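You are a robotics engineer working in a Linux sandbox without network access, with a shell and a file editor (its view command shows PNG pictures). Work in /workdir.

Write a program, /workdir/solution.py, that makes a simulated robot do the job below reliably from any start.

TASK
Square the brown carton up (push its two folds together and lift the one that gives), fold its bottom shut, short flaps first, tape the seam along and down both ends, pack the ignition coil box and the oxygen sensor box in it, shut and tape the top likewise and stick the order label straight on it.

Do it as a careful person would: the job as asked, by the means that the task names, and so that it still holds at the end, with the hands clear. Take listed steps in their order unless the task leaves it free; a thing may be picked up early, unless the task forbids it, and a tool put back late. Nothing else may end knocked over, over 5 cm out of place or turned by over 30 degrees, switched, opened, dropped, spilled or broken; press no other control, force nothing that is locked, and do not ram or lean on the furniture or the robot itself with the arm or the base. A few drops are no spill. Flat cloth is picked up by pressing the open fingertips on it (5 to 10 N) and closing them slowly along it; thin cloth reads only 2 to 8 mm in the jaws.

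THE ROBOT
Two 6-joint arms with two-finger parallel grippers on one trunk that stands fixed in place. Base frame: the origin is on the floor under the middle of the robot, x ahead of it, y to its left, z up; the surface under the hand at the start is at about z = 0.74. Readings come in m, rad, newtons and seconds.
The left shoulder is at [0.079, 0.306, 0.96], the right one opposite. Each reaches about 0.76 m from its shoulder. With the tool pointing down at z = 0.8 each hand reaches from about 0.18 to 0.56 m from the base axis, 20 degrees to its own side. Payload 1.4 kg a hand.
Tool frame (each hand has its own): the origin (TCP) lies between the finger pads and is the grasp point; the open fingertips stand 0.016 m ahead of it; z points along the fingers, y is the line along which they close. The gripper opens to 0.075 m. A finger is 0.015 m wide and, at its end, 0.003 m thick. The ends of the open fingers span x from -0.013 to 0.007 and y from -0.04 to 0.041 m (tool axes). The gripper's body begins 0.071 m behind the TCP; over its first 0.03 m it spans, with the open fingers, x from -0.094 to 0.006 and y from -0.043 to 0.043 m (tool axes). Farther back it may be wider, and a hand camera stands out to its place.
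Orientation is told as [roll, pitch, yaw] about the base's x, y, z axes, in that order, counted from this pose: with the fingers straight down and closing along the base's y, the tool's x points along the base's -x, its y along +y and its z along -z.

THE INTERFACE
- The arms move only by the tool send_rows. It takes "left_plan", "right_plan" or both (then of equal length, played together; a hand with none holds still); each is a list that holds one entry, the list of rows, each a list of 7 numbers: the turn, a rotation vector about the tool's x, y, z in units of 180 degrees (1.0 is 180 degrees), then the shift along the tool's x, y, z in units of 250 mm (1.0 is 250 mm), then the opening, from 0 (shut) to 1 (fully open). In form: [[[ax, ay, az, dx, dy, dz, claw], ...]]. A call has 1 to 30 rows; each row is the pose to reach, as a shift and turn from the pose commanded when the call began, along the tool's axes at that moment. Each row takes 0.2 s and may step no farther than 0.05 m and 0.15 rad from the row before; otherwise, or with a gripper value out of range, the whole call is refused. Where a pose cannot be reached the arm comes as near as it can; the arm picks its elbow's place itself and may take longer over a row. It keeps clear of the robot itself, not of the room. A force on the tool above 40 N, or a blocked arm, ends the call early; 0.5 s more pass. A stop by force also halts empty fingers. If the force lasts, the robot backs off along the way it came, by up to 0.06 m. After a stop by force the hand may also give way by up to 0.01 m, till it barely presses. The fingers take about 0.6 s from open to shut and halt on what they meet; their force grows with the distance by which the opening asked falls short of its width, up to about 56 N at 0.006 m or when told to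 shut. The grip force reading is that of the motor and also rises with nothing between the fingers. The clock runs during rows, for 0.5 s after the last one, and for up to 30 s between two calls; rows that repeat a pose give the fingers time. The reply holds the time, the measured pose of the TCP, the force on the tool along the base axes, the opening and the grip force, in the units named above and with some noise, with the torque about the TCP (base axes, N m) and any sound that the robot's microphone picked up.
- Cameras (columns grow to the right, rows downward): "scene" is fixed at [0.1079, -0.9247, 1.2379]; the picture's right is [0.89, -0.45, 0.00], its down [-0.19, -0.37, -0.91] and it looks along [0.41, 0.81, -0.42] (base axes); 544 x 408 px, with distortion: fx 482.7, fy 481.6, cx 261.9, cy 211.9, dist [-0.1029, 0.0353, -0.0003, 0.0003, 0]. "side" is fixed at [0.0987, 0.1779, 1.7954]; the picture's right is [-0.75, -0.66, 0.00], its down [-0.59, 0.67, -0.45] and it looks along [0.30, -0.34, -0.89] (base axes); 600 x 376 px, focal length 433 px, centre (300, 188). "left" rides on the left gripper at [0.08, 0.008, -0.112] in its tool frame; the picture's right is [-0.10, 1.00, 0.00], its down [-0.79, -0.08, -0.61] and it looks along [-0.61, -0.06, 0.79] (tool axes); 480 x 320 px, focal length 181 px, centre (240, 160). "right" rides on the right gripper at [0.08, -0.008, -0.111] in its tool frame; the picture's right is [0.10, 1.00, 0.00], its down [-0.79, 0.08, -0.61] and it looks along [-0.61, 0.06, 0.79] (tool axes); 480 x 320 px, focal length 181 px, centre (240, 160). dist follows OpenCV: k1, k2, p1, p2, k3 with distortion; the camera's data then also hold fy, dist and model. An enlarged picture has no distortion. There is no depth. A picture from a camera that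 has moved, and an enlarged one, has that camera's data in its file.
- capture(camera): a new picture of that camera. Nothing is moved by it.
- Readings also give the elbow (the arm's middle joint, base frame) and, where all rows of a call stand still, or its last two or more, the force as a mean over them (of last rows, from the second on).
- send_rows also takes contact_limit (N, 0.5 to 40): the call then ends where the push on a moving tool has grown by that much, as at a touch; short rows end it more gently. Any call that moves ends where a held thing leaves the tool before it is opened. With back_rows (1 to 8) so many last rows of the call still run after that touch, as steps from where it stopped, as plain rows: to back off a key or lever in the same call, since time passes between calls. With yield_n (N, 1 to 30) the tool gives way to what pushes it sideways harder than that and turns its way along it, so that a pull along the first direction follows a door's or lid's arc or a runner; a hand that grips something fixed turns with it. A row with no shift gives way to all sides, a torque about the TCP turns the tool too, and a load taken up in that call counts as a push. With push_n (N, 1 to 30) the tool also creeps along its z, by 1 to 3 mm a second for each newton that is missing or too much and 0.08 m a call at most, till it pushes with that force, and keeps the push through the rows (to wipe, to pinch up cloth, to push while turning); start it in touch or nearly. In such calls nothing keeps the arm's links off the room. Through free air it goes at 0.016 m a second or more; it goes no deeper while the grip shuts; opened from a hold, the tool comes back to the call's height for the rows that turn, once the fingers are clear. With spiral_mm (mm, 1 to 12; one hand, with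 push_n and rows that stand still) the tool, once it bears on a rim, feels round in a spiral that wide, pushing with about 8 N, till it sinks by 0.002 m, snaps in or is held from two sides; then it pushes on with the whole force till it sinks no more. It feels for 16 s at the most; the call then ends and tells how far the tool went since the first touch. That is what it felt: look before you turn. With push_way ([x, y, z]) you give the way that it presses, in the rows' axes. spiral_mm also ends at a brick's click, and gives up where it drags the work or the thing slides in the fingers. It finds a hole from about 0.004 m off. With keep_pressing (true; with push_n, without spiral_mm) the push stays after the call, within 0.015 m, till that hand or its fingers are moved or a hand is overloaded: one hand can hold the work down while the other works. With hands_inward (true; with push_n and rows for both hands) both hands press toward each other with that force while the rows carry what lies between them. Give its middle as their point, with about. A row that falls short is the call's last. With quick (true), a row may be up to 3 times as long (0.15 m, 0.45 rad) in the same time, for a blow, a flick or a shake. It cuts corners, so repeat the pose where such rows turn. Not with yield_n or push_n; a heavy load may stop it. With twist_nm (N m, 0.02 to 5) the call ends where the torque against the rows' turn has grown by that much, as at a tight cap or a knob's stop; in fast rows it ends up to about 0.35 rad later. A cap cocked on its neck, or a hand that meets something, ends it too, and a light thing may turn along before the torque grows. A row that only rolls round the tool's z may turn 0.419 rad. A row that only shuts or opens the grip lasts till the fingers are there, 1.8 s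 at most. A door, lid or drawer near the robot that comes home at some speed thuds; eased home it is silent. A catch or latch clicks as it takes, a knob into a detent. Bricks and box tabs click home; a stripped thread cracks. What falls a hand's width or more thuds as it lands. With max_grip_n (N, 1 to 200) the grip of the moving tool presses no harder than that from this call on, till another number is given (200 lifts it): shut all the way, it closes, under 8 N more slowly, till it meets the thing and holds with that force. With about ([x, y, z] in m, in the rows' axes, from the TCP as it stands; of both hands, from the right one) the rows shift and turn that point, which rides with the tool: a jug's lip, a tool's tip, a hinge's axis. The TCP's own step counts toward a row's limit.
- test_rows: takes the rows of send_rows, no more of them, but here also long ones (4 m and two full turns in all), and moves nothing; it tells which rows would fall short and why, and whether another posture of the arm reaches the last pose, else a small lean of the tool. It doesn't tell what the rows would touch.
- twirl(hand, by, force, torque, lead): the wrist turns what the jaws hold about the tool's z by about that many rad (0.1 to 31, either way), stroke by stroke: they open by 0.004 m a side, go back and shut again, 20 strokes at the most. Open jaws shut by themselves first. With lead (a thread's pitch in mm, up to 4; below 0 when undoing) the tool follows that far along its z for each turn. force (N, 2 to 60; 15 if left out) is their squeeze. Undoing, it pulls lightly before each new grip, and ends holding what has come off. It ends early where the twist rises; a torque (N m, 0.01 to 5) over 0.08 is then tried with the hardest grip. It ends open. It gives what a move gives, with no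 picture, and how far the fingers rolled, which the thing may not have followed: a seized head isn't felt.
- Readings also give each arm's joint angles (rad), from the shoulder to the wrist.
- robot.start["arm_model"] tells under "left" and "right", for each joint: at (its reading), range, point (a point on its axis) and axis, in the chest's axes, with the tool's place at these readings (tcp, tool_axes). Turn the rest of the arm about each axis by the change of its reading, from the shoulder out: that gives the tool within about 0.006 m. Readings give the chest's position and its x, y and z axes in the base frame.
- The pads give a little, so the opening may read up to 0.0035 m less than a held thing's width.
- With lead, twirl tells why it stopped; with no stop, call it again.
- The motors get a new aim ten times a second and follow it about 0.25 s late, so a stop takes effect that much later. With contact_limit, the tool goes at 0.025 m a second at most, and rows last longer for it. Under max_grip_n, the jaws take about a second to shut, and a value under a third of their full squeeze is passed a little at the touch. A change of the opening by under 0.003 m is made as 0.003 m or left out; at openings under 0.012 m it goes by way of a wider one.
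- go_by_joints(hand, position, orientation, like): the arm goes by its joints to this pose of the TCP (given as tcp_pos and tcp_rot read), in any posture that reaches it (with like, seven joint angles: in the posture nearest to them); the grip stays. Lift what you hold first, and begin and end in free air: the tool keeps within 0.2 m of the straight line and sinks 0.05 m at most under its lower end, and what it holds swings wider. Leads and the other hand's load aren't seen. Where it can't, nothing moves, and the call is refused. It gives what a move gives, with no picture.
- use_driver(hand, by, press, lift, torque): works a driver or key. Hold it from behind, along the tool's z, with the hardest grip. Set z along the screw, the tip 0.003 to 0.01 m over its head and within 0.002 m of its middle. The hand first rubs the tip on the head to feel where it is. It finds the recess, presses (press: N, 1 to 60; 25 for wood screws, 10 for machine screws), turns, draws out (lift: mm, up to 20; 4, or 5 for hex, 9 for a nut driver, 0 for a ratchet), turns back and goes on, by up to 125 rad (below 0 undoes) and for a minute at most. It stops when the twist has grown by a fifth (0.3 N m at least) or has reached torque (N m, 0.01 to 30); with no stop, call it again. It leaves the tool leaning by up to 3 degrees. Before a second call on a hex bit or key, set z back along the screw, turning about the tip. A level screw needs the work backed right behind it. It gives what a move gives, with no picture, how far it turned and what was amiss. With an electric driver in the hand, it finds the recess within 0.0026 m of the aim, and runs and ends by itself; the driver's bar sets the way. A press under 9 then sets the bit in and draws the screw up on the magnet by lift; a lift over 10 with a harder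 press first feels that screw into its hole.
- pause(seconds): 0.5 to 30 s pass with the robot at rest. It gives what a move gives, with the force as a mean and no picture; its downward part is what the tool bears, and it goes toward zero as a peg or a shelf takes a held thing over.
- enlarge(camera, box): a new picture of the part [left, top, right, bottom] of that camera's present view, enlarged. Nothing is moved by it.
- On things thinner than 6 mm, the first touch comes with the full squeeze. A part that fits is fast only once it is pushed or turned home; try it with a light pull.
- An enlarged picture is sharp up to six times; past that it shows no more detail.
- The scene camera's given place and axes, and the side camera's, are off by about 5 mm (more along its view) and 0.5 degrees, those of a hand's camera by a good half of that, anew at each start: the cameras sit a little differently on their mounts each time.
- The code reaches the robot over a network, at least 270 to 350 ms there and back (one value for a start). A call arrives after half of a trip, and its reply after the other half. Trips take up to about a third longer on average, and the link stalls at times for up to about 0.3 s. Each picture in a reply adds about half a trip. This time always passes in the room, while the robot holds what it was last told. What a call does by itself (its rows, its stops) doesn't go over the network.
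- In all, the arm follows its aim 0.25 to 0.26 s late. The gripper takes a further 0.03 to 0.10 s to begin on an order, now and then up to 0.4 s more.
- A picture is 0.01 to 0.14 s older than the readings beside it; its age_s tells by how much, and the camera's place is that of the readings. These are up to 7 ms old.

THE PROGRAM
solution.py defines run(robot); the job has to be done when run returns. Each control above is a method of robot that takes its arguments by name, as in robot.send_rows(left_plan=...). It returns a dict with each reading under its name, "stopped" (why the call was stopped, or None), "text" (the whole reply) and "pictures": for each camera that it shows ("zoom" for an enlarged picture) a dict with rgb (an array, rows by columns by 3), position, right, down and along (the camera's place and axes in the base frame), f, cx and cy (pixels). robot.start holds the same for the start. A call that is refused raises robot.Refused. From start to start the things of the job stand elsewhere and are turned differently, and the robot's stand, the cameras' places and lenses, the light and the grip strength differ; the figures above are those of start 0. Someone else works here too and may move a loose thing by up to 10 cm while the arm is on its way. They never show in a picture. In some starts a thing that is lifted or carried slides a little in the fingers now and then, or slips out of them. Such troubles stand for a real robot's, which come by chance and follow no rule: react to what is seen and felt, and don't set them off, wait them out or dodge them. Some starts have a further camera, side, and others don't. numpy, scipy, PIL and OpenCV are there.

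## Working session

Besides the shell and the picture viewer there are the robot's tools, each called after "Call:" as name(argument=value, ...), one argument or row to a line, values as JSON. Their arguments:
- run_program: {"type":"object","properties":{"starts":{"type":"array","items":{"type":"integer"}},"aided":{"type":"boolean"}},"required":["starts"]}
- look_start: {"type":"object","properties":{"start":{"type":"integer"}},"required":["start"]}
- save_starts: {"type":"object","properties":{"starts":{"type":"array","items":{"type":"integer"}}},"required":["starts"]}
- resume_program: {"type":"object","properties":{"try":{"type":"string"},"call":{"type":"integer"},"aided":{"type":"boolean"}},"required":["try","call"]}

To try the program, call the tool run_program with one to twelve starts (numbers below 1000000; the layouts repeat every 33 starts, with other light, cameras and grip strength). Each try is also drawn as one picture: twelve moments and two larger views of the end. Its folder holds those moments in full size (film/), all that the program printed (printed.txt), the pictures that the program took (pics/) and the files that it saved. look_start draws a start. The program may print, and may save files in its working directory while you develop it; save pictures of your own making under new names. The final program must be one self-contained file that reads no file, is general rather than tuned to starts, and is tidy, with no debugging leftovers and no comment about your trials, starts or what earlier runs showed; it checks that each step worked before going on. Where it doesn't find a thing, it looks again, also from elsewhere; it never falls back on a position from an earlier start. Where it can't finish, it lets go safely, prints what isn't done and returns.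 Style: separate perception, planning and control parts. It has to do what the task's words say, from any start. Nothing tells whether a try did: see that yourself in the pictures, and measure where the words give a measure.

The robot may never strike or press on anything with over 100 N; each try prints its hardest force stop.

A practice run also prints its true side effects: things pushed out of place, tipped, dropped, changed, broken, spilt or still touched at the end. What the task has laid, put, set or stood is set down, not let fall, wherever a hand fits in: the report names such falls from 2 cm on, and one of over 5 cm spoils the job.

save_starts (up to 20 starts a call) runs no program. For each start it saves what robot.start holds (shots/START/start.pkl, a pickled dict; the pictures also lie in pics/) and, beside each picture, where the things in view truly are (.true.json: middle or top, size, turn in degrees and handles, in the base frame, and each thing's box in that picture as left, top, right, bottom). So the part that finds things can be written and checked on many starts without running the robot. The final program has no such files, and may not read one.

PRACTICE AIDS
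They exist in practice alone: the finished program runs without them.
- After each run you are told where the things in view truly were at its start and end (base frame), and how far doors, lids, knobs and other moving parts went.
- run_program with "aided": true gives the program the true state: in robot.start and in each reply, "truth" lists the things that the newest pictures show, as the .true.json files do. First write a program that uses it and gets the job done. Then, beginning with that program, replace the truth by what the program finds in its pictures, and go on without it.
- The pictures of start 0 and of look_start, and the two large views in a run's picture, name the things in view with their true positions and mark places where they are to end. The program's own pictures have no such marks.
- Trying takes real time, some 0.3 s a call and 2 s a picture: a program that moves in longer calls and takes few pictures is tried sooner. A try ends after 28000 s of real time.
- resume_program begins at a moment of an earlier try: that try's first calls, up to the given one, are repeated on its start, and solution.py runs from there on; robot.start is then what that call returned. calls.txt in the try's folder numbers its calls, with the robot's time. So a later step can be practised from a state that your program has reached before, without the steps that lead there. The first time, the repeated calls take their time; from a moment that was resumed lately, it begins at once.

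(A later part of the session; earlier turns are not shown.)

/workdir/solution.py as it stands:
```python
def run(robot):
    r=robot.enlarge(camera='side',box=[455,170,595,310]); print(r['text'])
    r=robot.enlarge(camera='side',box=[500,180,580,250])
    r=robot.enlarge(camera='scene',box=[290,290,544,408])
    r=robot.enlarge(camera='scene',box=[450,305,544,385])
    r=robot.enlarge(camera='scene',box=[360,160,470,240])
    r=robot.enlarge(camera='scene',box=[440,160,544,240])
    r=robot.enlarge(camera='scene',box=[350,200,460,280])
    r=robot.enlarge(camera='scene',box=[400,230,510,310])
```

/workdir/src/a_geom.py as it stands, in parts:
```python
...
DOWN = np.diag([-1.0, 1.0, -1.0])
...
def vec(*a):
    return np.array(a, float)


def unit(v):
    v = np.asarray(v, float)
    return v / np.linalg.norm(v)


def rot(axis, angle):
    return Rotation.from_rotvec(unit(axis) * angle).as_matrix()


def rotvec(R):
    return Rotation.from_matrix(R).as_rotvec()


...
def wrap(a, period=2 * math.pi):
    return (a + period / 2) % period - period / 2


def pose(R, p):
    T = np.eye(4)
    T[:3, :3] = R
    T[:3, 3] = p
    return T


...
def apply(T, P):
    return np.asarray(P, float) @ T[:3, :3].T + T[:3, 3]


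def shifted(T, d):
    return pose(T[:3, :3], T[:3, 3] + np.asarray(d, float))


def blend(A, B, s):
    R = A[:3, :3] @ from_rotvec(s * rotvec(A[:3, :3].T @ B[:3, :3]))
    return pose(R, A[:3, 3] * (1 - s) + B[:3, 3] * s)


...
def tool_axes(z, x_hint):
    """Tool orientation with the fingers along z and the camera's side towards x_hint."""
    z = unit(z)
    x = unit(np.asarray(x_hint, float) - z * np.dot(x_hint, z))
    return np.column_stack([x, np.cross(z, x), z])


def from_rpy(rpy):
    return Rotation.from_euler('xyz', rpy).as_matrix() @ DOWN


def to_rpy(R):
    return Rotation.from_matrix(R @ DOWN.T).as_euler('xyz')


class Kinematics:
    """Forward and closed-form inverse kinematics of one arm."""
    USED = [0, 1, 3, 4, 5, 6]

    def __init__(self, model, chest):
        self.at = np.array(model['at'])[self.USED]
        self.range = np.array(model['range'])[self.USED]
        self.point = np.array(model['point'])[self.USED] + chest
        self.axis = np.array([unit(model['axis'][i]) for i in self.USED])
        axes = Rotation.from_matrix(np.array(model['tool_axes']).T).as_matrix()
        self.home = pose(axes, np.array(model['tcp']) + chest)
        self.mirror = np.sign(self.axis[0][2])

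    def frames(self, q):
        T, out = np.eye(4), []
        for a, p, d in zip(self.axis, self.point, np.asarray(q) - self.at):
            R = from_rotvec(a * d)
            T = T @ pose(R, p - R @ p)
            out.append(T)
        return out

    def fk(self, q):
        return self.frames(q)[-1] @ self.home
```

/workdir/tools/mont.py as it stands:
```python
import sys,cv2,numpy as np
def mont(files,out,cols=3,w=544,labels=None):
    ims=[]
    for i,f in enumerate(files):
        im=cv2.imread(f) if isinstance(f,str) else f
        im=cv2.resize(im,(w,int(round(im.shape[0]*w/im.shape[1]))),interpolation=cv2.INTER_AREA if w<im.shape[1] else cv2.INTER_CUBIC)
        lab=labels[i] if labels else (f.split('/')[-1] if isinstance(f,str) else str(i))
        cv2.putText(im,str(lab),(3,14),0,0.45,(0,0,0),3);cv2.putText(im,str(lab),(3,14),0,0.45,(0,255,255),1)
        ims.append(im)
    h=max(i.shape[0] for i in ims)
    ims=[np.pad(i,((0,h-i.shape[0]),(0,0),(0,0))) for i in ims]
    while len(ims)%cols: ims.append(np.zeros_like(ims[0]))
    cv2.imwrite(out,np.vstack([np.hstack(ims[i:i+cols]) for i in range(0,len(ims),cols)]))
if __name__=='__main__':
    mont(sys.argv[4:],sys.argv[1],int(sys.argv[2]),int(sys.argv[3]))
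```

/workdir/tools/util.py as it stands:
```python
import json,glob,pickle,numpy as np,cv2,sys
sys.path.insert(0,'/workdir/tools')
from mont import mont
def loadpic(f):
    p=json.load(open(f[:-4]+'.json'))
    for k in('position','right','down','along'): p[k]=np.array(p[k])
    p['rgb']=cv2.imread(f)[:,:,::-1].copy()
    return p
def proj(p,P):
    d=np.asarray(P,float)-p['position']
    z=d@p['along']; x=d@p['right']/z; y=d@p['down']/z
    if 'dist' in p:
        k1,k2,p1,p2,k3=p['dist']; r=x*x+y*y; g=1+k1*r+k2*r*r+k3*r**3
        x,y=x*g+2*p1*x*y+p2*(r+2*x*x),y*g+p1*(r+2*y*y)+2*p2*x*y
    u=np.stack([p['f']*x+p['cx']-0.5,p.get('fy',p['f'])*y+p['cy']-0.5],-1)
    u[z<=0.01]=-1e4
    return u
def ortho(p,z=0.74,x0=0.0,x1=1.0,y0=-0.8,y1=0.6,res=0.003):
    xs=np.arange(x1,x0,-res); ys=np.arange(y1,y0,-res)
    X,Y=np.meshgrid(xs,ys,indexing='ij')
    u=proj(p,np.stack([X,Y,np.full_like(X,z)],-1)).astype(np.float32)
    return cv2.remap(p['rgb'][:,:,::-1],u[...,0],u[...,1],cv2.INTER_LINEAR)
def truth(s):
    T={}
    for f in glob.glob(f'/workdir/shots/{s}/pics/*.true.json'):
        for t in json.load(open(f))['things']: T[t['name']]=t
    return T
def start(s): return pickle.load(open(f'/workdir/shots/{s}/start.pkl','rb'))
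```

```bash
cd /workdir; python3 - <<'E'
s=open('src/a_geom.py').read()
i=s.index('class Kinematics')
s=s[:i]+'''class Kinematics:
    """Closed-form kinematics of one arm; its measures come from the robot's own arm model."""
    USED = [0, 1, 3, 4, 5, 6]

    def __init__(self, model, chest):
        at = np.array(model['at'])[self.USED]
        point = np.array(model['point'])[self.USED] + chest
        self.range = np.array(model['range'])[self.USED]
        self.mirror = float(np.sign(model['axis'][0][2]))
        self.base = vec(point[0][0], point[0][1], point[1][2])
        self.offset = np.linalg.norm((point[1] - point[0])[:2])
        self.upper = np.linalg.norm(point[2] - point[1])
        self.fore = np.linalg.norm(point[3] - point[2])
        plane = rot(Z, self.mirror * at[0])
        fore = plane.T @ (point[3] - point[2])
        self.fore_angle = math.atan2(fore[0], fore[2]) - at[1] - at[2]
        pitch = at[1] + at[2] + at[3]
        link = plane @ vec(math.sin(pitch), 0, math.cos(pitch))
        self.link = float(np.dot(point[4] - point[3], link))
        centre = point[3] + link * self.link
        self.tool = np.array(model['tool_axes']) @ (np.array(model['tcp']) + chest - centre)

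    def chain(self, q):
        """Shoulder, elbow, wrist and wrist centre, and the tool's pose."""
        plane = rot(Z, self.mirror * q[0])
        points = [self.base + plane[:, 0] * self.offset]
        pitch = q[1] + q[2] + q[3]
        for length, a in ((self.upper, q[1]), (self.fore, q[1] + q[2] + self.fore_angle), (self.link, pitch)):
            points.append(points[-1] + length * plane @ vec(math.sin(a), 0, math.cos(a)))
        R = (plane @ rot(Y, pitch - math.pi) @ rot(X, -self.mirror * (q[4] - math.pi / 2))
             @ DOWN @ rot(Z, self.mirror * q[5]))
        return points, pose(R, points[-1] + R @ self.tool)

    def fk(self, q):
        return self.chain(q)[1]

    def ik(self, T):
        """Joint angles for a tool pose, and their least distance from a limit (below 0: out of reach)."""
        R = T[:3, :3]
        w = T[:3, 3] - R @ self.tool - self.base
        yaw = math.atan2(w[1], w[0])
        c, s = math.cos(yaw), math.sin(yaw)
        M = np.array([[c, s, 0], [-s, c, 0], [0, 0, 1]]) @ R
        zx, zy, zz = M[:, 2]
        bend = math.asin(max(-1, min(1, zy)))
        pitch = math.atan2(zx, zz) % (2 * math.pi)
        x0 = vec(math.cos(pitch), 0, -math.sin(pitch))
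        roll = math.atan2(-np.dot(x0, M[:, 1]), np.dot(x0, M[:, 0]))
        r = math.hypot(w[0], w[1]) - self.offset - self.link * math.sin(pitch)
        h = w[2] - self.link * math.cos(pitch)
        d = math.hypot(r, h)
        cosine = (d * d - self.upper ** 2 - self.fore ** 2) / (2 * self.upper * self.fore)
        elbow = math.acos(max(-1, min(1, cosine)))
        shoulder = math.atan2(r, h) - math.atan2(self.fore * math.sin(elbow), self.upper + self.fore * math.cos(elbow))
        q = vec(self.mirror * yaw, shoulder, elbow - self.fore_angle, 0, math.pi / 2 - self.mirror * bend, self.mirror * roll)
        q[3] = wrap(pitch - q[1] - q[2])
        margin = min(np.min(q - self.range[:, 0]), np.min(self.range[:, 1] - q))
        if cosine > 0.95:
            margin = min(margin, 5 * (0.99 - cosine))
        return q, float(margin)
'''
open('src/a_geom.py','w').write(s)
E
python3 - <<'E'
import sys; sys.path.insert(0,'tools'); sys.path.insert(0,'src')
from util import *
from a_geom import *
np.set_printoptions(precision=4,suppress=True)
st=start(5)
for side in('left','right'):
    k=Kinematics(st['arm_model'][side],vec(*st['chest position']))
    print(k.__dict__)
    q=np.array(st[side+'_joint angles'])[k.USED]
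    T=k.fk(q); print(T[:3,3],st[side+'_tcp_pos'],to_rpy(T[:3,:3]),st[side+'_tcp_rot'])
    e=0
    for i in range(200):
        q=np.random.uniform([-1,0,0.3,-1.4,0.2,-2],[1,1.5,2,1.4,2.9,2])
        q2,m=k.ik(k.fk(q)); 
        if np.abs(q-q2).max()>1e-6: e+=1; 
    print(e,q,q2,m)
E
```

```text
{'range': array([[-2.5831,  3.0194],
       [-1.5359,  2.0595],
       [ 0.0349,  3.0543],
       [-1.5359,  1.5359],
       [ 0.0349,  3.1067],
       [-2.0595,  2.0595]]), 'mirror': -1.0, 'base': array([0.0602, 0.3   , 0.9599]), 'offset': np.float64(0.01999049774267766), 'upper': np.float64(0.2639904922530355), 'fore': np.float64(0.25223358222092473), 'fore_angle': np.float64(-0.24007288160792695), 'link': 0.07393808630943977, 'tool': array([0.044 , 0.    , 0.1664])}
[0.283  0.4349 0.9543] [0.2829, 0.4352, 0.9547] [0.0081 0.0067 0.004 ] [0.008, 0.007, 0.003]
0 [-0.9779  0.0302  0.6708  0.895   0.3817 -0.4339] [-0.9779  0.0302  0.6708  0.895   0.3817 -0.4339] 0.34675712560651406
{'range': array([[-2.5831,  3.0194],
       [-1.5359,  2.0595],
       [ 0.0349,  3.0543],
       [-1.5359,  1.5359],
       [ 0.0349,  3.1067],
       [-2.0595,  2.0595]]), 'mirror': 1.0, 'base': array([ 0.0602, -0.3   ,  0.9599]), 'offset': np.float64(0.020000249998437532), 'upper': np.float64(0.2639946590368827), 'fore': np.float64(0.2522882082064083), 'fore_angle': np.float64(-0.24000157359293017), 'link': 0.07398682684423122, 'tool': array([ 0.044 , -0.    ,  0.1662])}
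[ 0.2992 -0.1475  1.0126] [0.2991, -0.1473, 1.013] [ 0.0055 -0.      0.    ] [0.007, -0.002, 0.0]
0 [ 0.9716  1.1293  0.3853 -0.3008  1.4721  1.7561] [ 0.9716  1.1293  0.3853 -0.3008  1.4721  1.7561] 0.002669683670153411
```

```bash
cd /workdir; cat > src/c_control.py <<'E'
class Hand:
    """What is known of one arm: its last order and its last readings."""

    def __init__(self, side, start):
        self.side = side
        self.kin = Kinematics(start['arm_model'][side], vec(*start['chest position']))
        self.read(start)
        self.cmd = self.pose.copy()
        self.claw = min(1.0, self.width / 0.075)

    def read(self, reply):
        s = self.side
        if s + '_tcp_pos' not in reply:
            return
        self.pose = pose(from_rpy(reply[s + '_tcp_rot']), reply[s + '_tcp_pos'])
        self.q = np.array(reply[s + '_joint angles'])[Kinematics.USED]
        self.force = np.array(reply[s + '_ft_force'])
        self.width = reply[s + '_gripper_width']
        self.squeeze = reply[s + '_finger_force']


class Rig:
    """Turns poses into rows and keeps the hands' state."""

    def __init__(self, robot):
        self.robot = robot
        self.left, self.right = Hand('left', robot.start), Hand('right', robot.start)
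        self.reply = robot.start

    def take(self, reply):
        self.reply = reply
        self.left.read(reply)
        self.right.read(reply)
        return reply

    def play(self, plans, **options):
        """plans: {hand: [(pose, claw), ...]}, one entry a row."""
        count = max(len(p) for p in plans.values())
        for first in range(0, count, 30):
            args, last = {}, {}
            for hand, plan in plans.items():
                plan = (plan + [plan[-1]] * count)[first:min(first + 30, count)]
                back = inv(hand.cmd)
                rows = []
                for T, claw in plan:
                    D = back @ T
                    rows.append([float(v) for v in (*(rotvec(D[:3, :3]) / math.pi), *(D[:3, 3] / 0.25), claw)])
                args[hand.side + '_plan'] = [rows]
                last[hand] = plan[-1]
            reply = self.take(self.robot.send_rows(**args, **options))
            for hand, (T, claw) in last.items():
                hand.cmd, hand.claw = (hand.pose.copy() if reply['stopped'] else T.copy()), claw
            if reply['stopped']:
                break
        return reply

    def move(self, goals, step=0.03, turn=0.12, settle=0, **options):
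        """goals: {hand: [pose, ...]}; the hands pass their way points together."""
        plans = {h: [] for h in goals}
        now = {h: h.cmd for h in goals}
        for i in range(max(len(g) for g in goals.values())):
            nxt = {h: g[min(i, len(g) - 1)] for h, g in goals.items()}
            n = max(1, *(math.ceil(max(d / step, a / turn) - 1e-6) for d, a in (gap(now[h], nxt[h]) for h in goals)))
            for h in goals:
                plans[h] += [(blend(now[h], nxt[h], k / n), h.claw) for k in range(1, n + 1)]
            now = nxt
        for h in goals:
            plans[h] += [plans[h][-1]] * settle
        return self.play(plans, **options)

    def grip(self, claws, rows=4, **options):
        return self.play({h: [(h.cmd, c)] * rows for h, c in claws.items()}, **options)
E
cat > exp/dev.py <<'E'
import os, time, pickle, json
np.set_printoptions(precision=4, suppress=True, linewidth=160)
def show(rig, tag=''):
    for h in (rig.left, rig.right):
        print(tag, h.side[0], 'p', h.pose[:3,3], 'err', np.round(1000*(h.pose[:3,3]-h.cmd[:3,3]),1), 'rot', np.round(np.degrees(rotvec(h.pose[:3,:3]@h.cmd[:3,:3].T)),1), 'F', h.force, 'w', h.width, h.squeeze, rig.reply['stopped'] or '')
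def zoom(robot, cam, P, size, ref=None):
    p = (ref or robot.start['pictures'])[cam]
    d = np.asarray(P) - p['position']; z = d @ p['along']
    u = p['f']*(d@p['right'])/z + p['cx']; v = p['f']*(d@p['down'])/z + p['cy']; r = p['f']*size/2/z
    H, W = p['rgb'].shape[:2]
    box = [int(max(0,u-r*W/H)), int(max(0,v-r)), int(min(W,u+r*W/H)), int(min(H,v+r))]
    return robot.enlarge(camera=cam, box=box)['pictures']['zoom']
E
cat > tools/build.sh <<'E'
#!/bin/bash
cd /workdir; cat src/*.py exp/dev.py exp/$1.py > solution.py; python3 -m py_compile solution.py
E
chmod +x tools/build.sh
cat > exp/e1.py <<'E'
def run(robot):
    print(os.getcwd(), os.path.exists('/workdir/src'))
    rig = Rig(robot); L, R = rig.left, rig.right
    t=time.time()
    r = rig.move({R:[pose(DOWN, (0.36,-0.3,0.95))]})
    print(time.time()-t, r['text'], list(r['pictures']), [k for k in r if k not in robot.start]); show(rig)
    t=time.time(); r=robot.capture(camera='right'); print(time.time()-t, r['text'], list(r))
    t=time.time(); r=rig.take(robot.pause(seconds=5)); print(time.time()-t); show(rig)
    # look at the left gripper with the right camera and at the gun
    r = rig.move({R:[pose(tool_axes((-0.2,0,-1),-X), (0.40,-0.47,0.86))]}); show(rig)
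    robot.capture(camera='right')
    try:
        r=robot.test_rows(right_plan=[[[0,0,0,-2,0,0,1]]]); print(r['text'])
    except Exception as e: print(e)
    r = rig.move({R:[pose(DOWN, (0.28,-0.35,0.86))]}); show(rig)
    r = rig.grip({R:0}); show(rig)
    r = rig.move({R:[pose(DOWN, (0.28,-0.35,0.72))]},contact_limit=8); show(rig); print(r['text'])
    r=rig.take(robot.pause(seconds=1)); show(rig)
    r = rig.move({R:[shifted(R.cmd,(0,0,0.03))]}); show(rig)
    r = rig.move({R:[shifted(R.cmd,(0,0,0.03))]}); show(rig)
    for yaw in (0,45,90,-45):
        r = rig.move({R:[pose(rot(Z,rad(yaw))@DOWN, (0.35,-0.35,0.9))]}); show(rig)
        zoom(robot,'scene',(0.35,-0.35,1.0),0.28)
E
tools/build.sh e1
```

```text
(no output)
```

Call:
run_program(
  starts=[6],
)

```text
start 6: the program ran to its end; ended at 39 s after 20 calls; force stops 0; side effects: none; picture: runs/005_start6/film.png
truly, at the start (base frame, m): brown carton middle [0.459, 0.011, 0.742], turned -81.0 degrees; ignition coil box middle [0.447, 0.216, 0.762], turned 29.0 degrees; brown carton inside top [0.415, 0.004, 0.818], turned -81.0 degrees; oxygen sensor box middle [0.653, 0.096, 0.76], turned -155.0 degrees; order label middle [0.618, 0.226, 0.815], turned -94.0 degrees; brown carton left bottom flap middle [0.37, 0.027, 0.748], turned to 0.0 degrees (shut 90.0, open 0.0); brown carton back bottom flap middle [0.395, -0.151, 0.751], turned to 0.0 degrees (shut 90.0, open 0.0); brown carton left wall middle [0.454, 0.04, 0.748], turned to 2.0 degrees (shut 90.0, open 0.0); brown carton front bottom flap middle [0.371, -0.003, 0.742], turned to 0.0 degrees (shut 90.0, open 0.0); brown carton right bottom flap middle [0.404, -0.181, 0.744], turned to -0.0 degrees (shut 90.0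, open 0.0); brown carton left top flap middle [0.538, 0.054, 0.748], turned to 0.0 degrees (shut 90.0, open 0.0); brown carton back wall middle [0.483, -0.137, 0.751], turned to 178.0 degrees (shut 90.0, open 0.0); brown carton right wall middle [0.487, -0.167, 0.744], turned to 2.0 degrees (shut 90.0, open 0.0); brown carton front top flap middle [0.546, 0.025, 0.742], turned to 0.0 degrees (shut 90.0, open 0.0); label feeder middle [0.651, 0.224, 0.777], turned -94.0 degrees; brown carton back top flap middle [0.57, -0.123, 0.751], turned to 0.0 degrees (shut 90.0, open 0.0)
truly, at the end (base frame, m): brown carton middle [0.459, 0.011, 0.742], turned -81.0 degrees; ignition coil box middle [0.447, 0.216, 0.762], turned 29.0 degrees; brown carton inside top [0.415, 0.004, 0.818], turned -81.0 degrees; oxygen sensor box middle [0.653, 0.096, 0.76], turned -155.0 degrees; order label middle [0.618, 0.226, 0.815], turned -94.0 degrees; brown carton right bottom flap middle [0.404, -0.181, 0.744], turned to -0.0 degrees (shut 90.0, open 0.0); brown carton back bottom flap middle [0.395, -0.151, 0.751], turned to 0.0 degrees (shut 90.0, open 0.0); red tape gun middle [0.504, -0.466, 0.769], turned -18.0 degrees; brown carton right wall middle [0.487, -0.167, 0.744], turned to 2.0 degrees (shut 90.0, open 0.0); brown carton left bottom flap middle [0.37, 0.027, 0.748], turned to 0.0 degrees (shut 90.0, open 0.0); brown carton back wall middle [0.483, -0.137, 0.751], turned to 178.0 degrees (shut 90.0, open 0.0); brown carton left wall middle [0.454, 0.04, 0.748], turned to 2.0 degrees (shut 90.0, open 0.0); brown carton front bottom flap middle [0.371, -0.003, 0.742], turned to 0.0 degrees (shut 90.0, open 0.0); brown carton left top flap middle [0.538, 0.054, 0.748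], turned to 0.0 degrees (shut 90.0, open 0.0); brown carton right top flap middle [0.571, -0.153, 0.744], turned to -0.0 degrees (shut 90.0, open 0.0); brown carton back top flap middle [0.57, -0.123, 0.751], turned to 0.0 degrees (shut 90.0, open 0.0)
truly, parts that move: brown carton left bottom flap turns from 90 (shut) to 0 (open) degrees: 0 at the start, 0 to 0 on the way, 0 at the end; brown carton back bottom flap turns from 90 (shut) to 0 (open) degrees: 0 at the start, 0 to 0 on the way, 0 at the end; brown carton left wall turns from 90 (shut) to 0 (open) degrees: 2 at the start, 2 to 2 on the way, 2 at the end; brown carton front bottom flap turns from 90 (shut) to 0 (open) degrees: 0 at the start, 0 to 0 on the way, 0 at the end; brown carton right bottom flap turns from 90 (shut) to 0 (open) degrees: -0 at the start, -0 to -0 on the way, -0 at the end; brown carton left top flap turns from 90 (shut) to 0 (open) degrees: 0 at the start, 0 to 0 on the way, 0 at the end; brown carton back wall turns from 90 (shut) to 0 (open) degrees: 178 at the start, 178 to 178 on the way, 178 at the end; brown carton right wall turns from 90 (shut) to 0 (open) degrees: 2 at the start, 2 to 2 on the way, 2 at the end
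 [-0.4  0.2 -0.4] w 0.0 46.3 stopped in row 5 (right hand): the force on the tool changed by as much as was asked; the commanded pose now lies on the row's line, as far along as the tool got
time_s: 21.9
left_tcp_pos: [0.3358, 0.2074, 0.9554]
left_tcp_rot: [-0.002, -0.004, 0.0]
left_ft_force: [-0.5, -0.4, 0.3]
left_moment: [-0.03, -0.02, -0.01]
left_gripper_width: 0.075
left_finger_force: 0.1
left_joint angles: [0.281, 0.232, 0.0, 1.663, 1.243, 1.569, 0.281]
left_elbow: [0.138, 0.2782, 1.2169]
right_tcp_pos: [0.2814, -0.3533, 0.7558]
right_tcp_rot: [-0.006, 0.002, -0.003]
right_ft_force: [-0.4, 0.2, -0.4]
right_moment: [-0.01, 0.02, -0.01]
right_gripper_width: 0.0
right_finger_force: 46.3
right_joint angles: [-0.195, 0.41, 0.0, 2.356, 0.375, 1.576, -0.192]
right_elbow: [0.183, -0.324, 1.2022]
right joints allow a turn about the tool's z of: [2.443, -1.92]
chest position: [-0.0002, 0.0001, 0.9602]
chest axes: [[1.0, 0.0, 0.0], [0.0, 1.0, 0.0], [0.0, 0.0, 1.0]]
stopped in row 5 (right hand): the force on the tool changed by as much as was asked; the commanded pose now lies on the row's line, as far along as the tool got
 l p [0.3358 0.2074 0.9554] err [0.1 0.1 0. ] rot [0. 0. 0.] F [-0.4 -0.1 -0.3] w 0.075 0.0 
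 r p [ 0.2821 -0.3529  0.7553] err [ 0.7  0.4 -0.5] rot [ 0.1 -0.2  0.1] F [-0.2 -0.1 -0.9] w 0.0 45.8 
 l p [0.3358 0.2074 0.9554] err [0.1 0.1 0. ] rot [0. 0. 0.] F [ 0.3 -0.3 -0.1] w 0.075 0.0 
 r p [ 0.2752 -0.3511  0.7817] err [-6.2  2.2 -4.1] rot [0.2 0.7 0.2] F [ 0.7  0.5 -1.5] w 0.0 46.2 
 l p [0.3358 0.2074 0.9554] err [0.1 0.1 0. ] rot [0. 0. 0.] F [-0.1 -0.3 -0.1] w 0.075 0.0 
 r p [ 0.2767 -0.3513  0.8114] err [-4.7  2.  -4.4] rot [0.2 0.3 0.2] F [ 0.2 -0.2 -0.4] w 0.0 46.1 
 l p [0.3358 0.2074 0.9554] err [0.1 0.1 0. ] rot [0. 0. 0.] F [0.3 0.3 1.3] w 0.075 0.2 
 r p [ 0.3446 -0.352   0.8987] err [-5.4 -2.  -1.3] rot [ 0.1 -0.2  0.1] F [-3.2  1.2 -0.5] w 0.0 46.5 
 l p [0.3358 0.2074 0.9554] err [0.1 0.1 0. ] rot [0. 0. 0.] F [0.8 0.  0.2] w 0.075 0.1 
 r p [ 0.3491 -0.3487  0.8984] err [-0.9  1.3 -1.6] rot [ 0.4  0.2 -0.5] F [ 2.1  0.4 -0.4] w 0.0 45.9 
 l p [0.3358 0.2074 0.9554] err [0.1 0.1 0. ] rot [0. 0. 0.] F [ 0.5  0.1 -1.1] w 0.075 0.0 
 r p [ 0.3473 -0.3472  0.8982] err [-2.7  2.8 -1.8] rot [ 0.3  0.3 -0.5] F [ 1.4 -0.3 -0.3] w 0.0 46.0 
 l p [0.3358 0.2074 0.9554] err [0.1 0.1 0. ] rot [0. 0. 0.] F [ 0.4  0.2 -0.5] w 0.075 0.0 
 r p [ 0.349  -0.3483  0.898 ] err [-1.   1.7 -2. ] rot [0.3 0.3 0.6] F [-0.5 -0.3 -0.7] w 0.0 46.2
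```

```bash
cd /workdir; head -70 runs/005_start6/printed.txt | grep -v '^ l p' | grep -v '^left_\|^right_' | cut -c1-400; cat runs/005_start6/calls.txt | head -30; ls runs/005_start6/pics | grep png | tr '\n' ' '
```

```text
/workdir/runs/005_start6 True
1.4108142852783203 time_s: 2.3
right joints allow a turn about the tool's z of: [2.094, -2.094]
chest position: [-0.0002, 0.0001, 0.9602]
chest axes: [[1.0, 0.0, 0.0], [0.0, 1.0, 0.0], [0.0, 0.0, 1.0]] [] ["right joints allow a turn about the tool's z of"]
 r p [ 0.3552 -0.2998  0.9518] err [-4.8  0.2  1.8] rot [-0.3  0.4 -0.1] F [-2.4  0.7 -0.9] w 0.075 0.2 
0.6095514297485352 taken ['stopped', 'text', 'taken', 'pictures']
3.2593154907226562
 r p [ 0.3552 -0.2999  0.9518] err [-4.8  0.1  1.8] rot [-0.3  0.4 -0.2] F [-0.9 -0.1 -0.8] w 0.075 0.1 
 r p [ 0.3989 -0.4678  0.8597] err [-1.1  2.2 -0.3] rot [ 0.1 -0.5 -0.3] F [-3.1  1.  -0.6] w 0.075 0.1 
right hand would fall short: row 1 (row 1: joint 4 at its end (1 is at the shoulder); short by 0.441 m and 0.0 rad; no clear posture reaches the last pose from here)
 r p [ 0.2804 -0.3523  0.8613] err [ 0.4 -2.3  1.3] rot [-0.2  0.5 -0.2] F [ 2.8 -1.1 -0.6] w 0.075 0.1 
 r p [ 0.2811 -0.3516  0.861 ] err [ 1.1 -1.6  1. ] rot [-0.2  0.2 -0.1] F [1.4 0.1 0.1] w 0.0 45.7 
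 r p [ 0.2814 -0.3533  0.7558] err [0. 0. 0.] rot [0. 0. 0.] F [-0.4  0.2 -0.4] w 0.0 46.3 stopped in row 5 (right hand): the force on the tool changed by as much as was asked; the commanded pose now lies on the row's line, as far along as the tool got
time_s: 21.9
right joints allow a turn about the tool's z of: [2.443, -1.92]
chest position: [-0.0002, 0.0001, 0.9602]
chest axes: [[1.0, 0.0, 0.0], [0.0, 1.0, 0.0], [0.0, 0.0, 1.0]]
stopped in row 5 (right hand): the force on the tool changed by as much as was asked; the commanded pose now lies on the row's line, as far along as the tool got
 r p [ 0.2821 -0.3529  0.7553] err [ 0.7  0.4 -0.5] rot [ 0.1 -0.2  0.1] F [-0.2 -0.1 -0.9] w 0.0 45.8 
 r p [ 0.2752 -0.3511  0.7817] err [-6.2  2.2 -4.1] rot [0.2 0.7 0.2] F [ 0.7  0.5 -1.5] w 0.0 46.2 
 r p [ 0.2767 -0.3513  0.8114] err [-4.7  2.  -4.4] rot [0.2 0.3 0.2] F [ 0.2 -0.2 -0.4] w 0.0 46.1 
 r p [ 0.3446 -0.352   0.8987] err [-5.4 -2.  -1.3] rot [ 0.1 -0.2  0.1] F [-3.2  1.2 -0.5] w 0.0 46.5 
 r p [ 0.3491 -0.3487  0.8984] err [-0.9  1.3 -1.6] rot [ 0.4  0.2 -0.5] F [ 2.1  0.4 -0.4] w 0.0 45.9 
 r p [ 0.3473 -0.3472  0.8982] err [-2.7  2.8 -1.8] rot [ 0.3  0.3 -0.5] F [ 1.4 -0.3 -0.3] w 0.0 46.0 
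1 2.3 s send_rows
2 2.6 s capture
3 8.7 s pause
4 11.0 s send_rows
5 11.4 s capture
6 12.0 s test_rows
7 14.0 s send_rows
8 16.1 s send_rows
9 21.9 s send_rows
10 23.7 s pause
11 24.8 s send_rows
12 25.9 s send_rows
13 27.6 s send_rows
14 27.9 s enlarge
15 30.4 s send_rows
16 30.8 s enlarge
17 33.2 s send_rows
18 33.5 s enlarge
19 38.6 s send_rows
20 39.0 s enlarge
000_left.png 000_right.png 000_scene.png 000_side.png 002_right.png 006_right.png 018_zoom.png 020_zoom.png 023_zoom.png 026_zoom.png 
```

```bash
cd /workdir; python3 tools/mont.py view/a.png 3 544 runs/005_start6/pics/0*_zoom.png runs/005_start6/pics/00[26]_right.png
```

```text
(no output)
```

View /workdir/view/a.png

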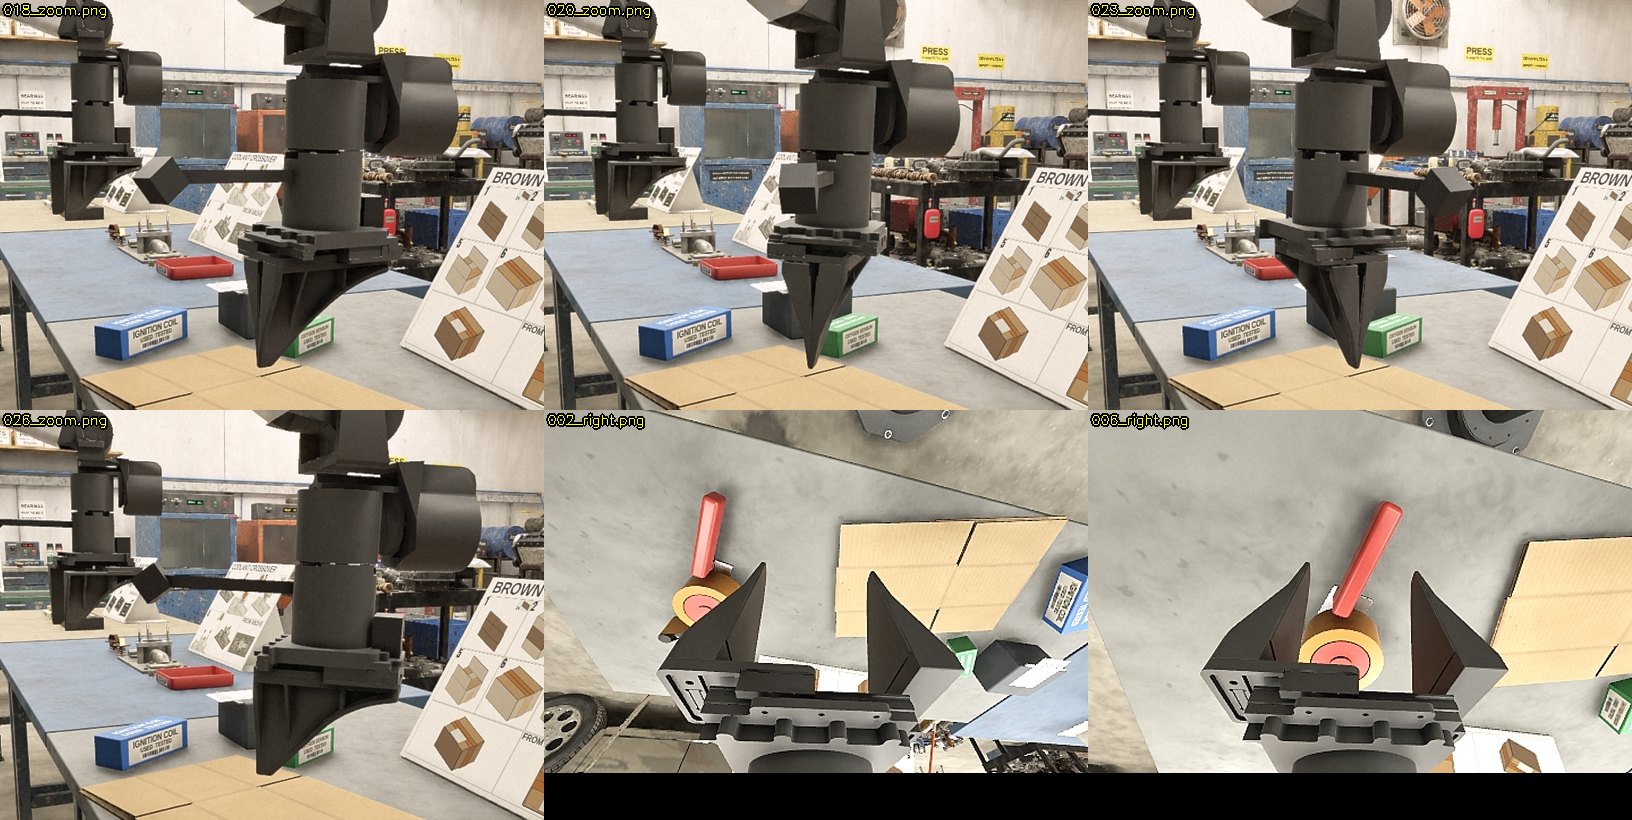

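```bash
cd /workdir; cat > exp/dev.py <<'E'
import os, time, pickle, json
np.set_printoptions(precision=4, suppress=True, linewidth=200)
_log = open('log.txt', 'w')
def log(*a):
    print(*a, file=_log, flush=True)
_n = [0]
def keep(p, tag):
    _n[0] += 1
    name = 'v%03d_%s' % (_n[0], tag)
    cv2.imwrite(name + '.png', p['rgb'][:, :, ::-1])
    json.dump({k: (v.tolist() if hasattr(v, 'tolist') else v) for k, v in p.items() if k != 'rgb'}, open(name + '.json', 'w'))
    return p
def show(rig, tag='', hands='lr'):
    for h in (rig.left, rig.right):
        if h.side[0] in hands:
            log(tag, h.side[0], 'p', np.round(h.pose[:3,3],3), 'err', np.round(1000*(h.pose[:3,3]-h.cmd[:3,3])), 'rot', np.round(np.degrees(rotvec(h.pose[:3,:3]@h.cmd[:3,:3].T)),1), 'F', h.force, 'w', h.width, 'm %.2f'%h.kin.ik(h.cmd)[1], (rig.reply['stopped'] or '')[:90])
_fixed = {}
def zoom(robot, cam, P, size, tag='z'):
    if cam in ('left','right'):
        p = robot.capture(camera=cam)['pictures'][cam]
    else:
        if cam not in _fixed:
            _fixed[cam] = robot.start['pictures'][cam] if cam in robot.start.get('pictures',{}) else robot.capture(camera=cam)['pictures'][cam]
        p = _fixed[cam]
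    d = np.asarray(P) - p['position']; z = d @ p['along']
    u = p['f']*(d@p['right'])/z + p['cx']; v = p['f']*(d@p['down'])/z + p['cy']; r = p['f']*size/2/z
    H, W = p['rgb'].shape[:2]
    box = [int(max(0,u-r*W/H)), int(max(0,v-r)), int(min(W,u+r*W/H)), int(min(H,v+r))]
    r = robot.enlarge(camera=cam, box=box)
    note_truth(r)
    return keep(r['pictures']['zoom'], tag)
TRUTH = {}
def note_truth(r):
    t = r.get('truth')
    if t is None: return
    TRUTH['_now'] = []
    for x in (t['things'] if isinstance(t, dict) else t):
        TRUTH[x['name']] = x; TRUTH['_now'].append(x['name'])
def angles(r=None, tag=''):
    if r is not None: note_truth(r)
    s = ''
    for n in sorted(TRUTH.get('_now', [])):
        x = TRUTH[n]
        if 'now' in x: s += ' %s=%.0f' % (''.join(w[0] for w in n.split()[2:]), x['now'])
        elif n == 'brown carton': s += ' C=%s yaw %.0f tilt %s' % (x['centre'], x['yaw'], x['tilt'])
    log(tag, '   T:', s)
def save_state(rig, name, **kw):
    pickle.dump(dict(hands={h.side: dict(h.__dict__) | {'kin': h.kin.__dict__} for h in (rig.left, rig.right)}, kw=kw), open(name + '.pkl', 'wb'))
    log('STATE', name, 'time', rig.reply.get('time_s'))
def load_state(robot, path):
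    d = pickle.load(open('/workdir/runs/' + path + '.pkl', 'rb'))
    rig = Rig.__new__(Rig); rig.robot = robot; rig.reply = robot.start
    for side, hd in d['hands'].items():
        h = Hand.__new__(Hand); h.__dict__.update(hd); h.kin = Kinematics.__new__(Kinematics); h.kin.__dict__.update(hd['kin']); setattr(rig, side, h)
    return rig, d['kw']
def tip_pose(R, tip, at=(-0.003, 0, 0.016)):
    return pose(R, np.asarray(tip) - R @ np.asarray(at))
E
cat > exp/e2.py <<'E'
def run(robot):
    rig = Rig(robot); L, R = rig.left, rig.right
    log(type(robot.start['truth']))
    note_truth(robot.start)
    cam = robot.start['pictures']['scene']['position']
    P = vec(0.36,-0.42,0.93); d = P-cam; d[2]=0; d=unit(d)
    rig.move({R:[pose(tool_axes(-Z,np.cross(Z,d)), P)]}); rig.grip({R:0})
    zoom(robot,'scene',P+(0,0,0.09),0.26,'gx'); np.save('gx.npy',R.pose)
    rig.move({R:[pose(tool_axes(-Z,-d), P)]})
    zoom(robot,'scene',P+(0,0,0.09),0.26,'gy'); np.save('gy.npy',R.pose)
    rig.grip({R:1})
    zoom(robot,'scene',P+(0,0,0.09),0.26,'go'); np.save('go.npy',R.pose)
    C = pose(rot(Z,rad(-81)), (0.459,0.011,0.74)); ex,ey = C[:3,0],C[:3,1]
    def at(x,y,z): return apply(C,(x,y,z))
    def ori(t): return tool_axes(-Z*math.cos(rad(t))+ex*math.sin(rad(t)), -ey)
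    rig.grip({L:0,R:0}, max_grip_n=15)
    rig.move({L:[tip_pose(ori(35),at(-0.12,0,0.1)),tip_pose(ori(35),at(-0.12,0,0.02))], R:[tip_pose(ori(-50),at(0.275,0,0.14)),tip_pose(ori(-50),at(0.275,0,0.02))]}); show(rig)
    for h in (L,R):
        rig.move({h:[shifted(h.cmd,(0,0,-0.03))]},contact_limit=4); show(rig,'down',h.side[0])
    zoom(robot,'scene',at(0.07,0,0.05),0.3)
    rig.move({L:[shifted(L.cmd,ex*0.012+Z*0.001)],R:[shifted(R.cmd,Z*0.001)]}); show(rig)
    rig.move({R:[shifted(R.cmd,-ex*0.04)]},contact_limit=6); show(rig,'push'); angles(rig.reply)
    zoom(robot,'scene',at(0.07,0,0.05),0.3); angles()
    save_state(rig,'pushed',C=C)
    for th,r in ((10,0.145),(25,0.14),(45,0.135),(70,0.13),(90,0.13)):
        t=rad(th)
        rig.move({R:[tip_pose(ori(-50),at(0.105+r*math.cos(t),0,r*math.sin(t)))]},step=0.01); show(rig,th); angles(rig.reply)
        zoom(robot,'scene',at(0.07,0,0.05),0.3); angles()
    save_state(rig,'up',C=C)
    rig.move({R:[shifted(R.cmd,ex*0.05)]},step=0.01); angles(rig.reply)
    angles(robot.pause(seconds=2))
    zoom(robot,'scene',at(0.07,0,0.05),0.3); angles()
E
tools/build.sh e2
cat > tools/last.sh <<'E'
#!/bin/bash
# usage: last.sh cols width [glob]
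cd /workdir; d=$(ls -d runs/* | tail -1); echo $d; cat $d/log.txt; python3 tools/mont.py view/a.png ${1:-4} ${2:-420} $d/${3:-v*}.png
E
chmod +x tools/last.sh
```

```text
(no output)
```

Call:
run_program(
  starts=[6],
  aided=true,
)

```text
start 6: the program ran to its end; ended at 48 s after 28 calls; force stops 0; side effects: none; picture: runs/006_start6/film.png
truly, at the start (base frame, m): brown carton middle [0.459, 0.011, 0.742], turned -81.0 degrees; ignition coil box middle [0.447, 0.216, 0.762], turned 29.0 degrees; brown carton inside top [0.415, 0.004, 0.818], turned -81.0 degrees; oxygen sensor box middle [0.653, 0.096, 0.76], turned -155.0 degrees; order label middle [0.618, 0.226, 0.815], turned -94.0 degrees; brown carton left bottom flap middle [0.37, 0.027, 0.748], turned to 0.0 degrees (shut 90.0, open 0.0); brown carton back bottom flap middle [0.395, -0.151, 0.751], turned to 0.0 degrees (shut 90.0, open 0.0); brown carton left wall middle [0.454, 0.04, 0.748], turned to 2.0 degrees (shut 90.0, open 0.0); brown carton front bottom flap middle [0.371, -0.003, 0.742], turned to 0.0 degrees (shut 90.0, open 0.0); brown carton right bottom flap middle [0.404, -0.181, 0.744], turned to -0.0 degrees (shut 90.0, open 0.0); brown carton left top flap middle [0.538, 0.054, 0.748], turned to 0.0 degrees (shut 90.0, open 0.0); brown carton back wall middle [0.483, -0.137, 0.751], turned to 178.0 degrees (shut 90.0, open 0.0); brown carton right wall middle [0.487, -0.167, 0.744], turned to 2.0 degrees (shut 90.0, open 0.0); brown carton front top flap middle [0.546, 0.025, 0.742], turned to 0.0 degrees (shut 90.0, open 0.0); label feeder middle [0.651, 0.224, 0.777], turned -94.0 degrees; brown carton back top flap middle [0.57, -0.123, 0.751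], turned to 0.0 degrees (shut 90.0, open 0.0)
truly, at the end (base frame, m): brown carton middle [0.459, 0.011, 0.742], turned -81.0 degrees; ignition coil box middle [0.447, 0.216, 0.762], turned 29.0 degrees; brown carton inside top [0.415, 0.004, 0.818], turned -81.0 degrees; oxygen sensor box middle [0.653, 0.096, 0.76], turned -155.0 degrees; order label middle [0.618, 0.226, 0.815], turned -94.0 degrees; brown carton left wall middle [0.454, 0.04, 0.748], turned to 2.0 degrees (shut 90.0, open 0.0); brown carton left bottom flap middle [0.37, 0.027, 0.748], turned to 0.0 degrees (shut 90.0, open 0.0); brown carton front bottom flap middle [0.371, -0.003, 0.742], turned to 0.0 degrees (shut 90.0, open 0.0); brown carton left top flap middle [0.538, 0.054, 0.748], turned to 0.0 degrees (shut 90.0, open 0.0); brown carton back bottom flap middle [0.395, -0.151, 0.751], turned to 0.0 degrees (shut 90.0, open 0.0); brown carton right bottom flap middle [0.404, -0.181, 0.744], turned to -0.0 degrees (shut 90.0, open 0.0); brown carton front top flap middle [0.546, 0.025, 0.742], turned to 0.0 degrees (shut 90.0, open 0.0); brown carton back wall middle [0.483, -0.137, 0.751], turned to 178.0 degrees (shut 90.0, open 0.0); brown carton right wall middle [0.487, -0.167, 0.744], turned to 2.0 degrees (shut 90.0, open 0.0); label feeder middle [0.651, 0.224, 0.777], turned -94.0 degrees; brown carton right top flap middle [0.571, -0.153, 0.744], turned to -0.0 degrees (shut 90.0, open 0.0)
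truly, parts that move: brown carton left bottom flap turns from 90 (shut) to 0 (open) degrees: 0 at the start, 0 to 0 on the way, 0 at the end; brown carton back bottom flap turns from 90 (shut) to 0 (open) degrees: 0 at the start, 0 to 0 on the way, 0 at the end; brown carton left wall turns from 90 (shut) to 0 (open) degrees: 2 at the start, 2 to 2 on the way, 2 at the end; brown carton front bottom flap turns from 90 (shut) to 0 (open) degrees: 0 at the start, 0 to 0 on the way, 0 at the end; brown carton right bottom flap turns from 90 (shut) to 0 (open) degrees: -0 at the start, -0 to -0 on the way, -0 at the end; brown carton left top flap turns from 90 (shut) to 0 (open) degrees: 0 at the start, 0 to 0 on the way, 0 at the end; brown carton back wall turns from 90 (shut) to 0 (open) degrees: 178 at the start, 178 to 178 on the way, 178 at the end; brown carton right wall turns from 90 (shut) to 0 (open) degrees: 2 at the start, 2 to 2 on the way, 2 at the end
```

```bash
cd /workdir; tools/last.sh
```

```text
runs/006_start6
<class 'list'>
 l p [0.395 0.166 0.896] err [-40.  28. 122.] rot [14.   0.5 -3.7] F [ 0.3 -1.   0.1] w 0.0 m 0.96 
 r p [ 0.428 -0.348  0.912] err [-73. -75. 142.] rot [-22.6 -14.6  21.5] F [-1.6  0.2 -1. ] w 0.0 m -0.21 
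down l p [0.397 0.171 0.867] err [-39.  33. 124.] rot [14.1  0.5 -3.2] F [-2.2 -0.1 -0.2] w 0.0 m 0.96 
down r p [ 0.437 -0.353  0.887] err [-64. -80. 147.] rot [-22.3 -13.9  21.4] F [-1.3  1.   0.2] w 0.0 m -0.27 
 l p [0.395 0.161 0.863] err [-43.  35. 119.] rot [14.1  1.1 -3.5] F [-2.5 -0.4 -0.4] w 0.0 m 0.96 
 r p [ 0.437 -0.353  0.888] err [-64. -80. 146.] rot [-22.2 -14.   21.5] F [-3.   0.5 -0.2] w 0.0 m -0.27 
push l p [0.395 0.161 0.863] err [-43.  35. 119.] rot [14.1  1.1 -3.5] F [-1.4  0.8  1.3] w 0.0 m 0.96 
push r p [ 0.419 -0.325  0.865] err [-76. -92. 124.] rot [-22.2 -13.3  21.8] F [1.9 0.4 0. ] w 0.0 m 0.21 
    T:  C=[0.459, 0.011, 0.742] yaw -81 tilt 0 bbf=0 bw=178 fbf=0 ftf=0 lbf=0 ltf=0 lw=2 rbf=-0 rtf=-0 rw=2
    T:  C=[0.459, 0.011, 0.742] yaw -81 tilt 0 bbf=0 bw=178 fbf=0 ftf=0 lbf=0 ltf=0 lw=2 rbf=-0 rtf=-0 rw=2
STATE pushed time 29.5
10 l p [0.395 0.161 0.863] err [-43.  35. 119.] rot [14.1  1.1 -3.5] F [-0.8  0.5  0.2] w 0.0 m 0.96 
10 r p [ 0.412 -0.323  0.897] err [-84. -77. 121.] rot [-22.1 -13.2  21.8] F [-0.1  0.6 -1.7] w 0.0 m 0.08 
    T:  C=[0.459, 0.011, 0.742] yaw -81 tilt 0 bbf=0 bw=178 fbf=0 ftf=0 lbf=0 ltf=0 lw=2 rbf=-0 rtf=-0 rw=2
    T:  C=[0.459, 0.011, 0.742] yaw -81 tilt 0 bbf=0 bw=178 fbf=0 ftf=0 lbf=0 ltf=0 lw=2 rbf=-0 rtf=-0 rw=2
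25 l p [0.395 0.161 0.863] err [-43.  35. 119.] rot [14.1  1.1 -3.5] F [-1.2  0.6 -1.1] w 0.0 m 0.96 
25 r p [ 0.398 -0.302  0.922] err [-96. -71. 112.] rot [-22.4 -13.8  21.6] F [ 3.  -0.7 -0.2] w 0.0 m 0.10 
    T:  C=[0.459, 0.011, 0.742] yaw -81 tilt 0 bbf=0 bw=178 fbf=0 ftf=0 lbf=0 ltf=0 lw=2 rbf=-0 rw=2
    T:  C=[0.459, 0.011, 0.742] yaw -81 tilt 0 bbf=0 bw=178 fbf=0 ftf=0 lbf=0 ltf=0 lw=2 rbf=-0 rw=2
45 l p [0.395 0.161 0.863] err [-43.  35. 119.] rot [14.1  1.1 -3.5] F [-1.3  0.7 -0.5] w 0.0 m 0.96 
45 r p [ 0.373 -0.264  0.943] err [-117.  -64.   98.] rot [-22.3 -13.5  21.7] F [ 1.6 -0.9 -0.1] w 0.0 m 0.15 
    T:  C=[0.459, 0.011, 0.742] yaw -81 tilt 0 bbf=0 bw=178 fbf=0 ftf=0 lbf=0 ltf=0 lw=2 rbf=-0 rtf=-0 rw=2
    T:  C=[0.459, 0.011, 0.742] yaw -81 tilt 0 bbf=0 bw=178 fbf=0 ftf=0 lbf=0 ltf=0 lw=2 rbf=-0 rtf=-0 rw=2
70 l p [0.395 0.161 0.863] err [-43.  35. 119.] rot [14.1  1.1 -3.5] F [-0.9  0.5  0.1] w 0.0 m 0.96 
70 r p [ 0.344 -0.216  0.947] err [-137.  -67.   74.] rot [-22.5 -13.6  21.6] F [3.8 0.5 0. ] w 0.0 m 0.27 
    T:  C=[0.459, 0.011, 0.742] yaw -81 tilt 0 bbf=0 bw=178 fbf=0 ftf=0 lbf=0 ltf=0 lw=2 rbf=-0 rtf=-0 rw=2
    T:  C=[0.459, 0.011, 0.742] yaw -81 tilt 0 bbf=0 bw=178 fbf=0 ftf=0 lbf=0 ltf=0 lw=2 rbf=-0 rtf=-0 rw=2
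90 l p [0.395 0.161 0.863] err [-43.  35. 119.] rot [14.1  1.1 -3.5] F [-1.7  1.3  0.6] w 0.0 m 0.96 
90 r p [ 0.322 -0.178  0.934] err [-152.  -73.   54.] rot [-22.6 -13.7  21.6] F [ 2.3 -0.4  0.5] w 0.0 m 0.40 
    T:  C=[0.459, 0.011, 0.742] yaw -81 tilt 0 bbf=0 btf=0 bw=178 fbf=0 ftf=0 lbf=0 ltf=0 lw=2 rbf=-0 rw=2
    T:  C=[0.459, 0.011, 0.742] yaw -81 tilt 0 bbf=0 btf=0 bw=178 fbf=0 ftf=0 lbf=0 ltf=0 lw=2 rbf=-0 rw=2
STATE up time 41.3
    T:  C=[0.459, 0.011, 0.742] yaw -81 tilt 0 bbf=0 bw=178 fbf=0 ftf=0 lbf=0 ltf=0 lw=2 rbf=-0 rtf=-0 rw=2
    T:  C=[0.459, 0.011, 0.742] yaw -81 tilt 0 bbf=0 bw=178 fbf=0 ftf=0 lbf=0 ltf=0 lw=2 rbf=-0 rtf=-0 rw=2
    T:  C=[0.459, 0.011, 0.742] yaw -81 tilt 0 bbf=0 bw=178 fbf=0 ftf=0 lbf=0 ltf=0 lw=2 rbf=-0 rtf=-0 rw=2
```

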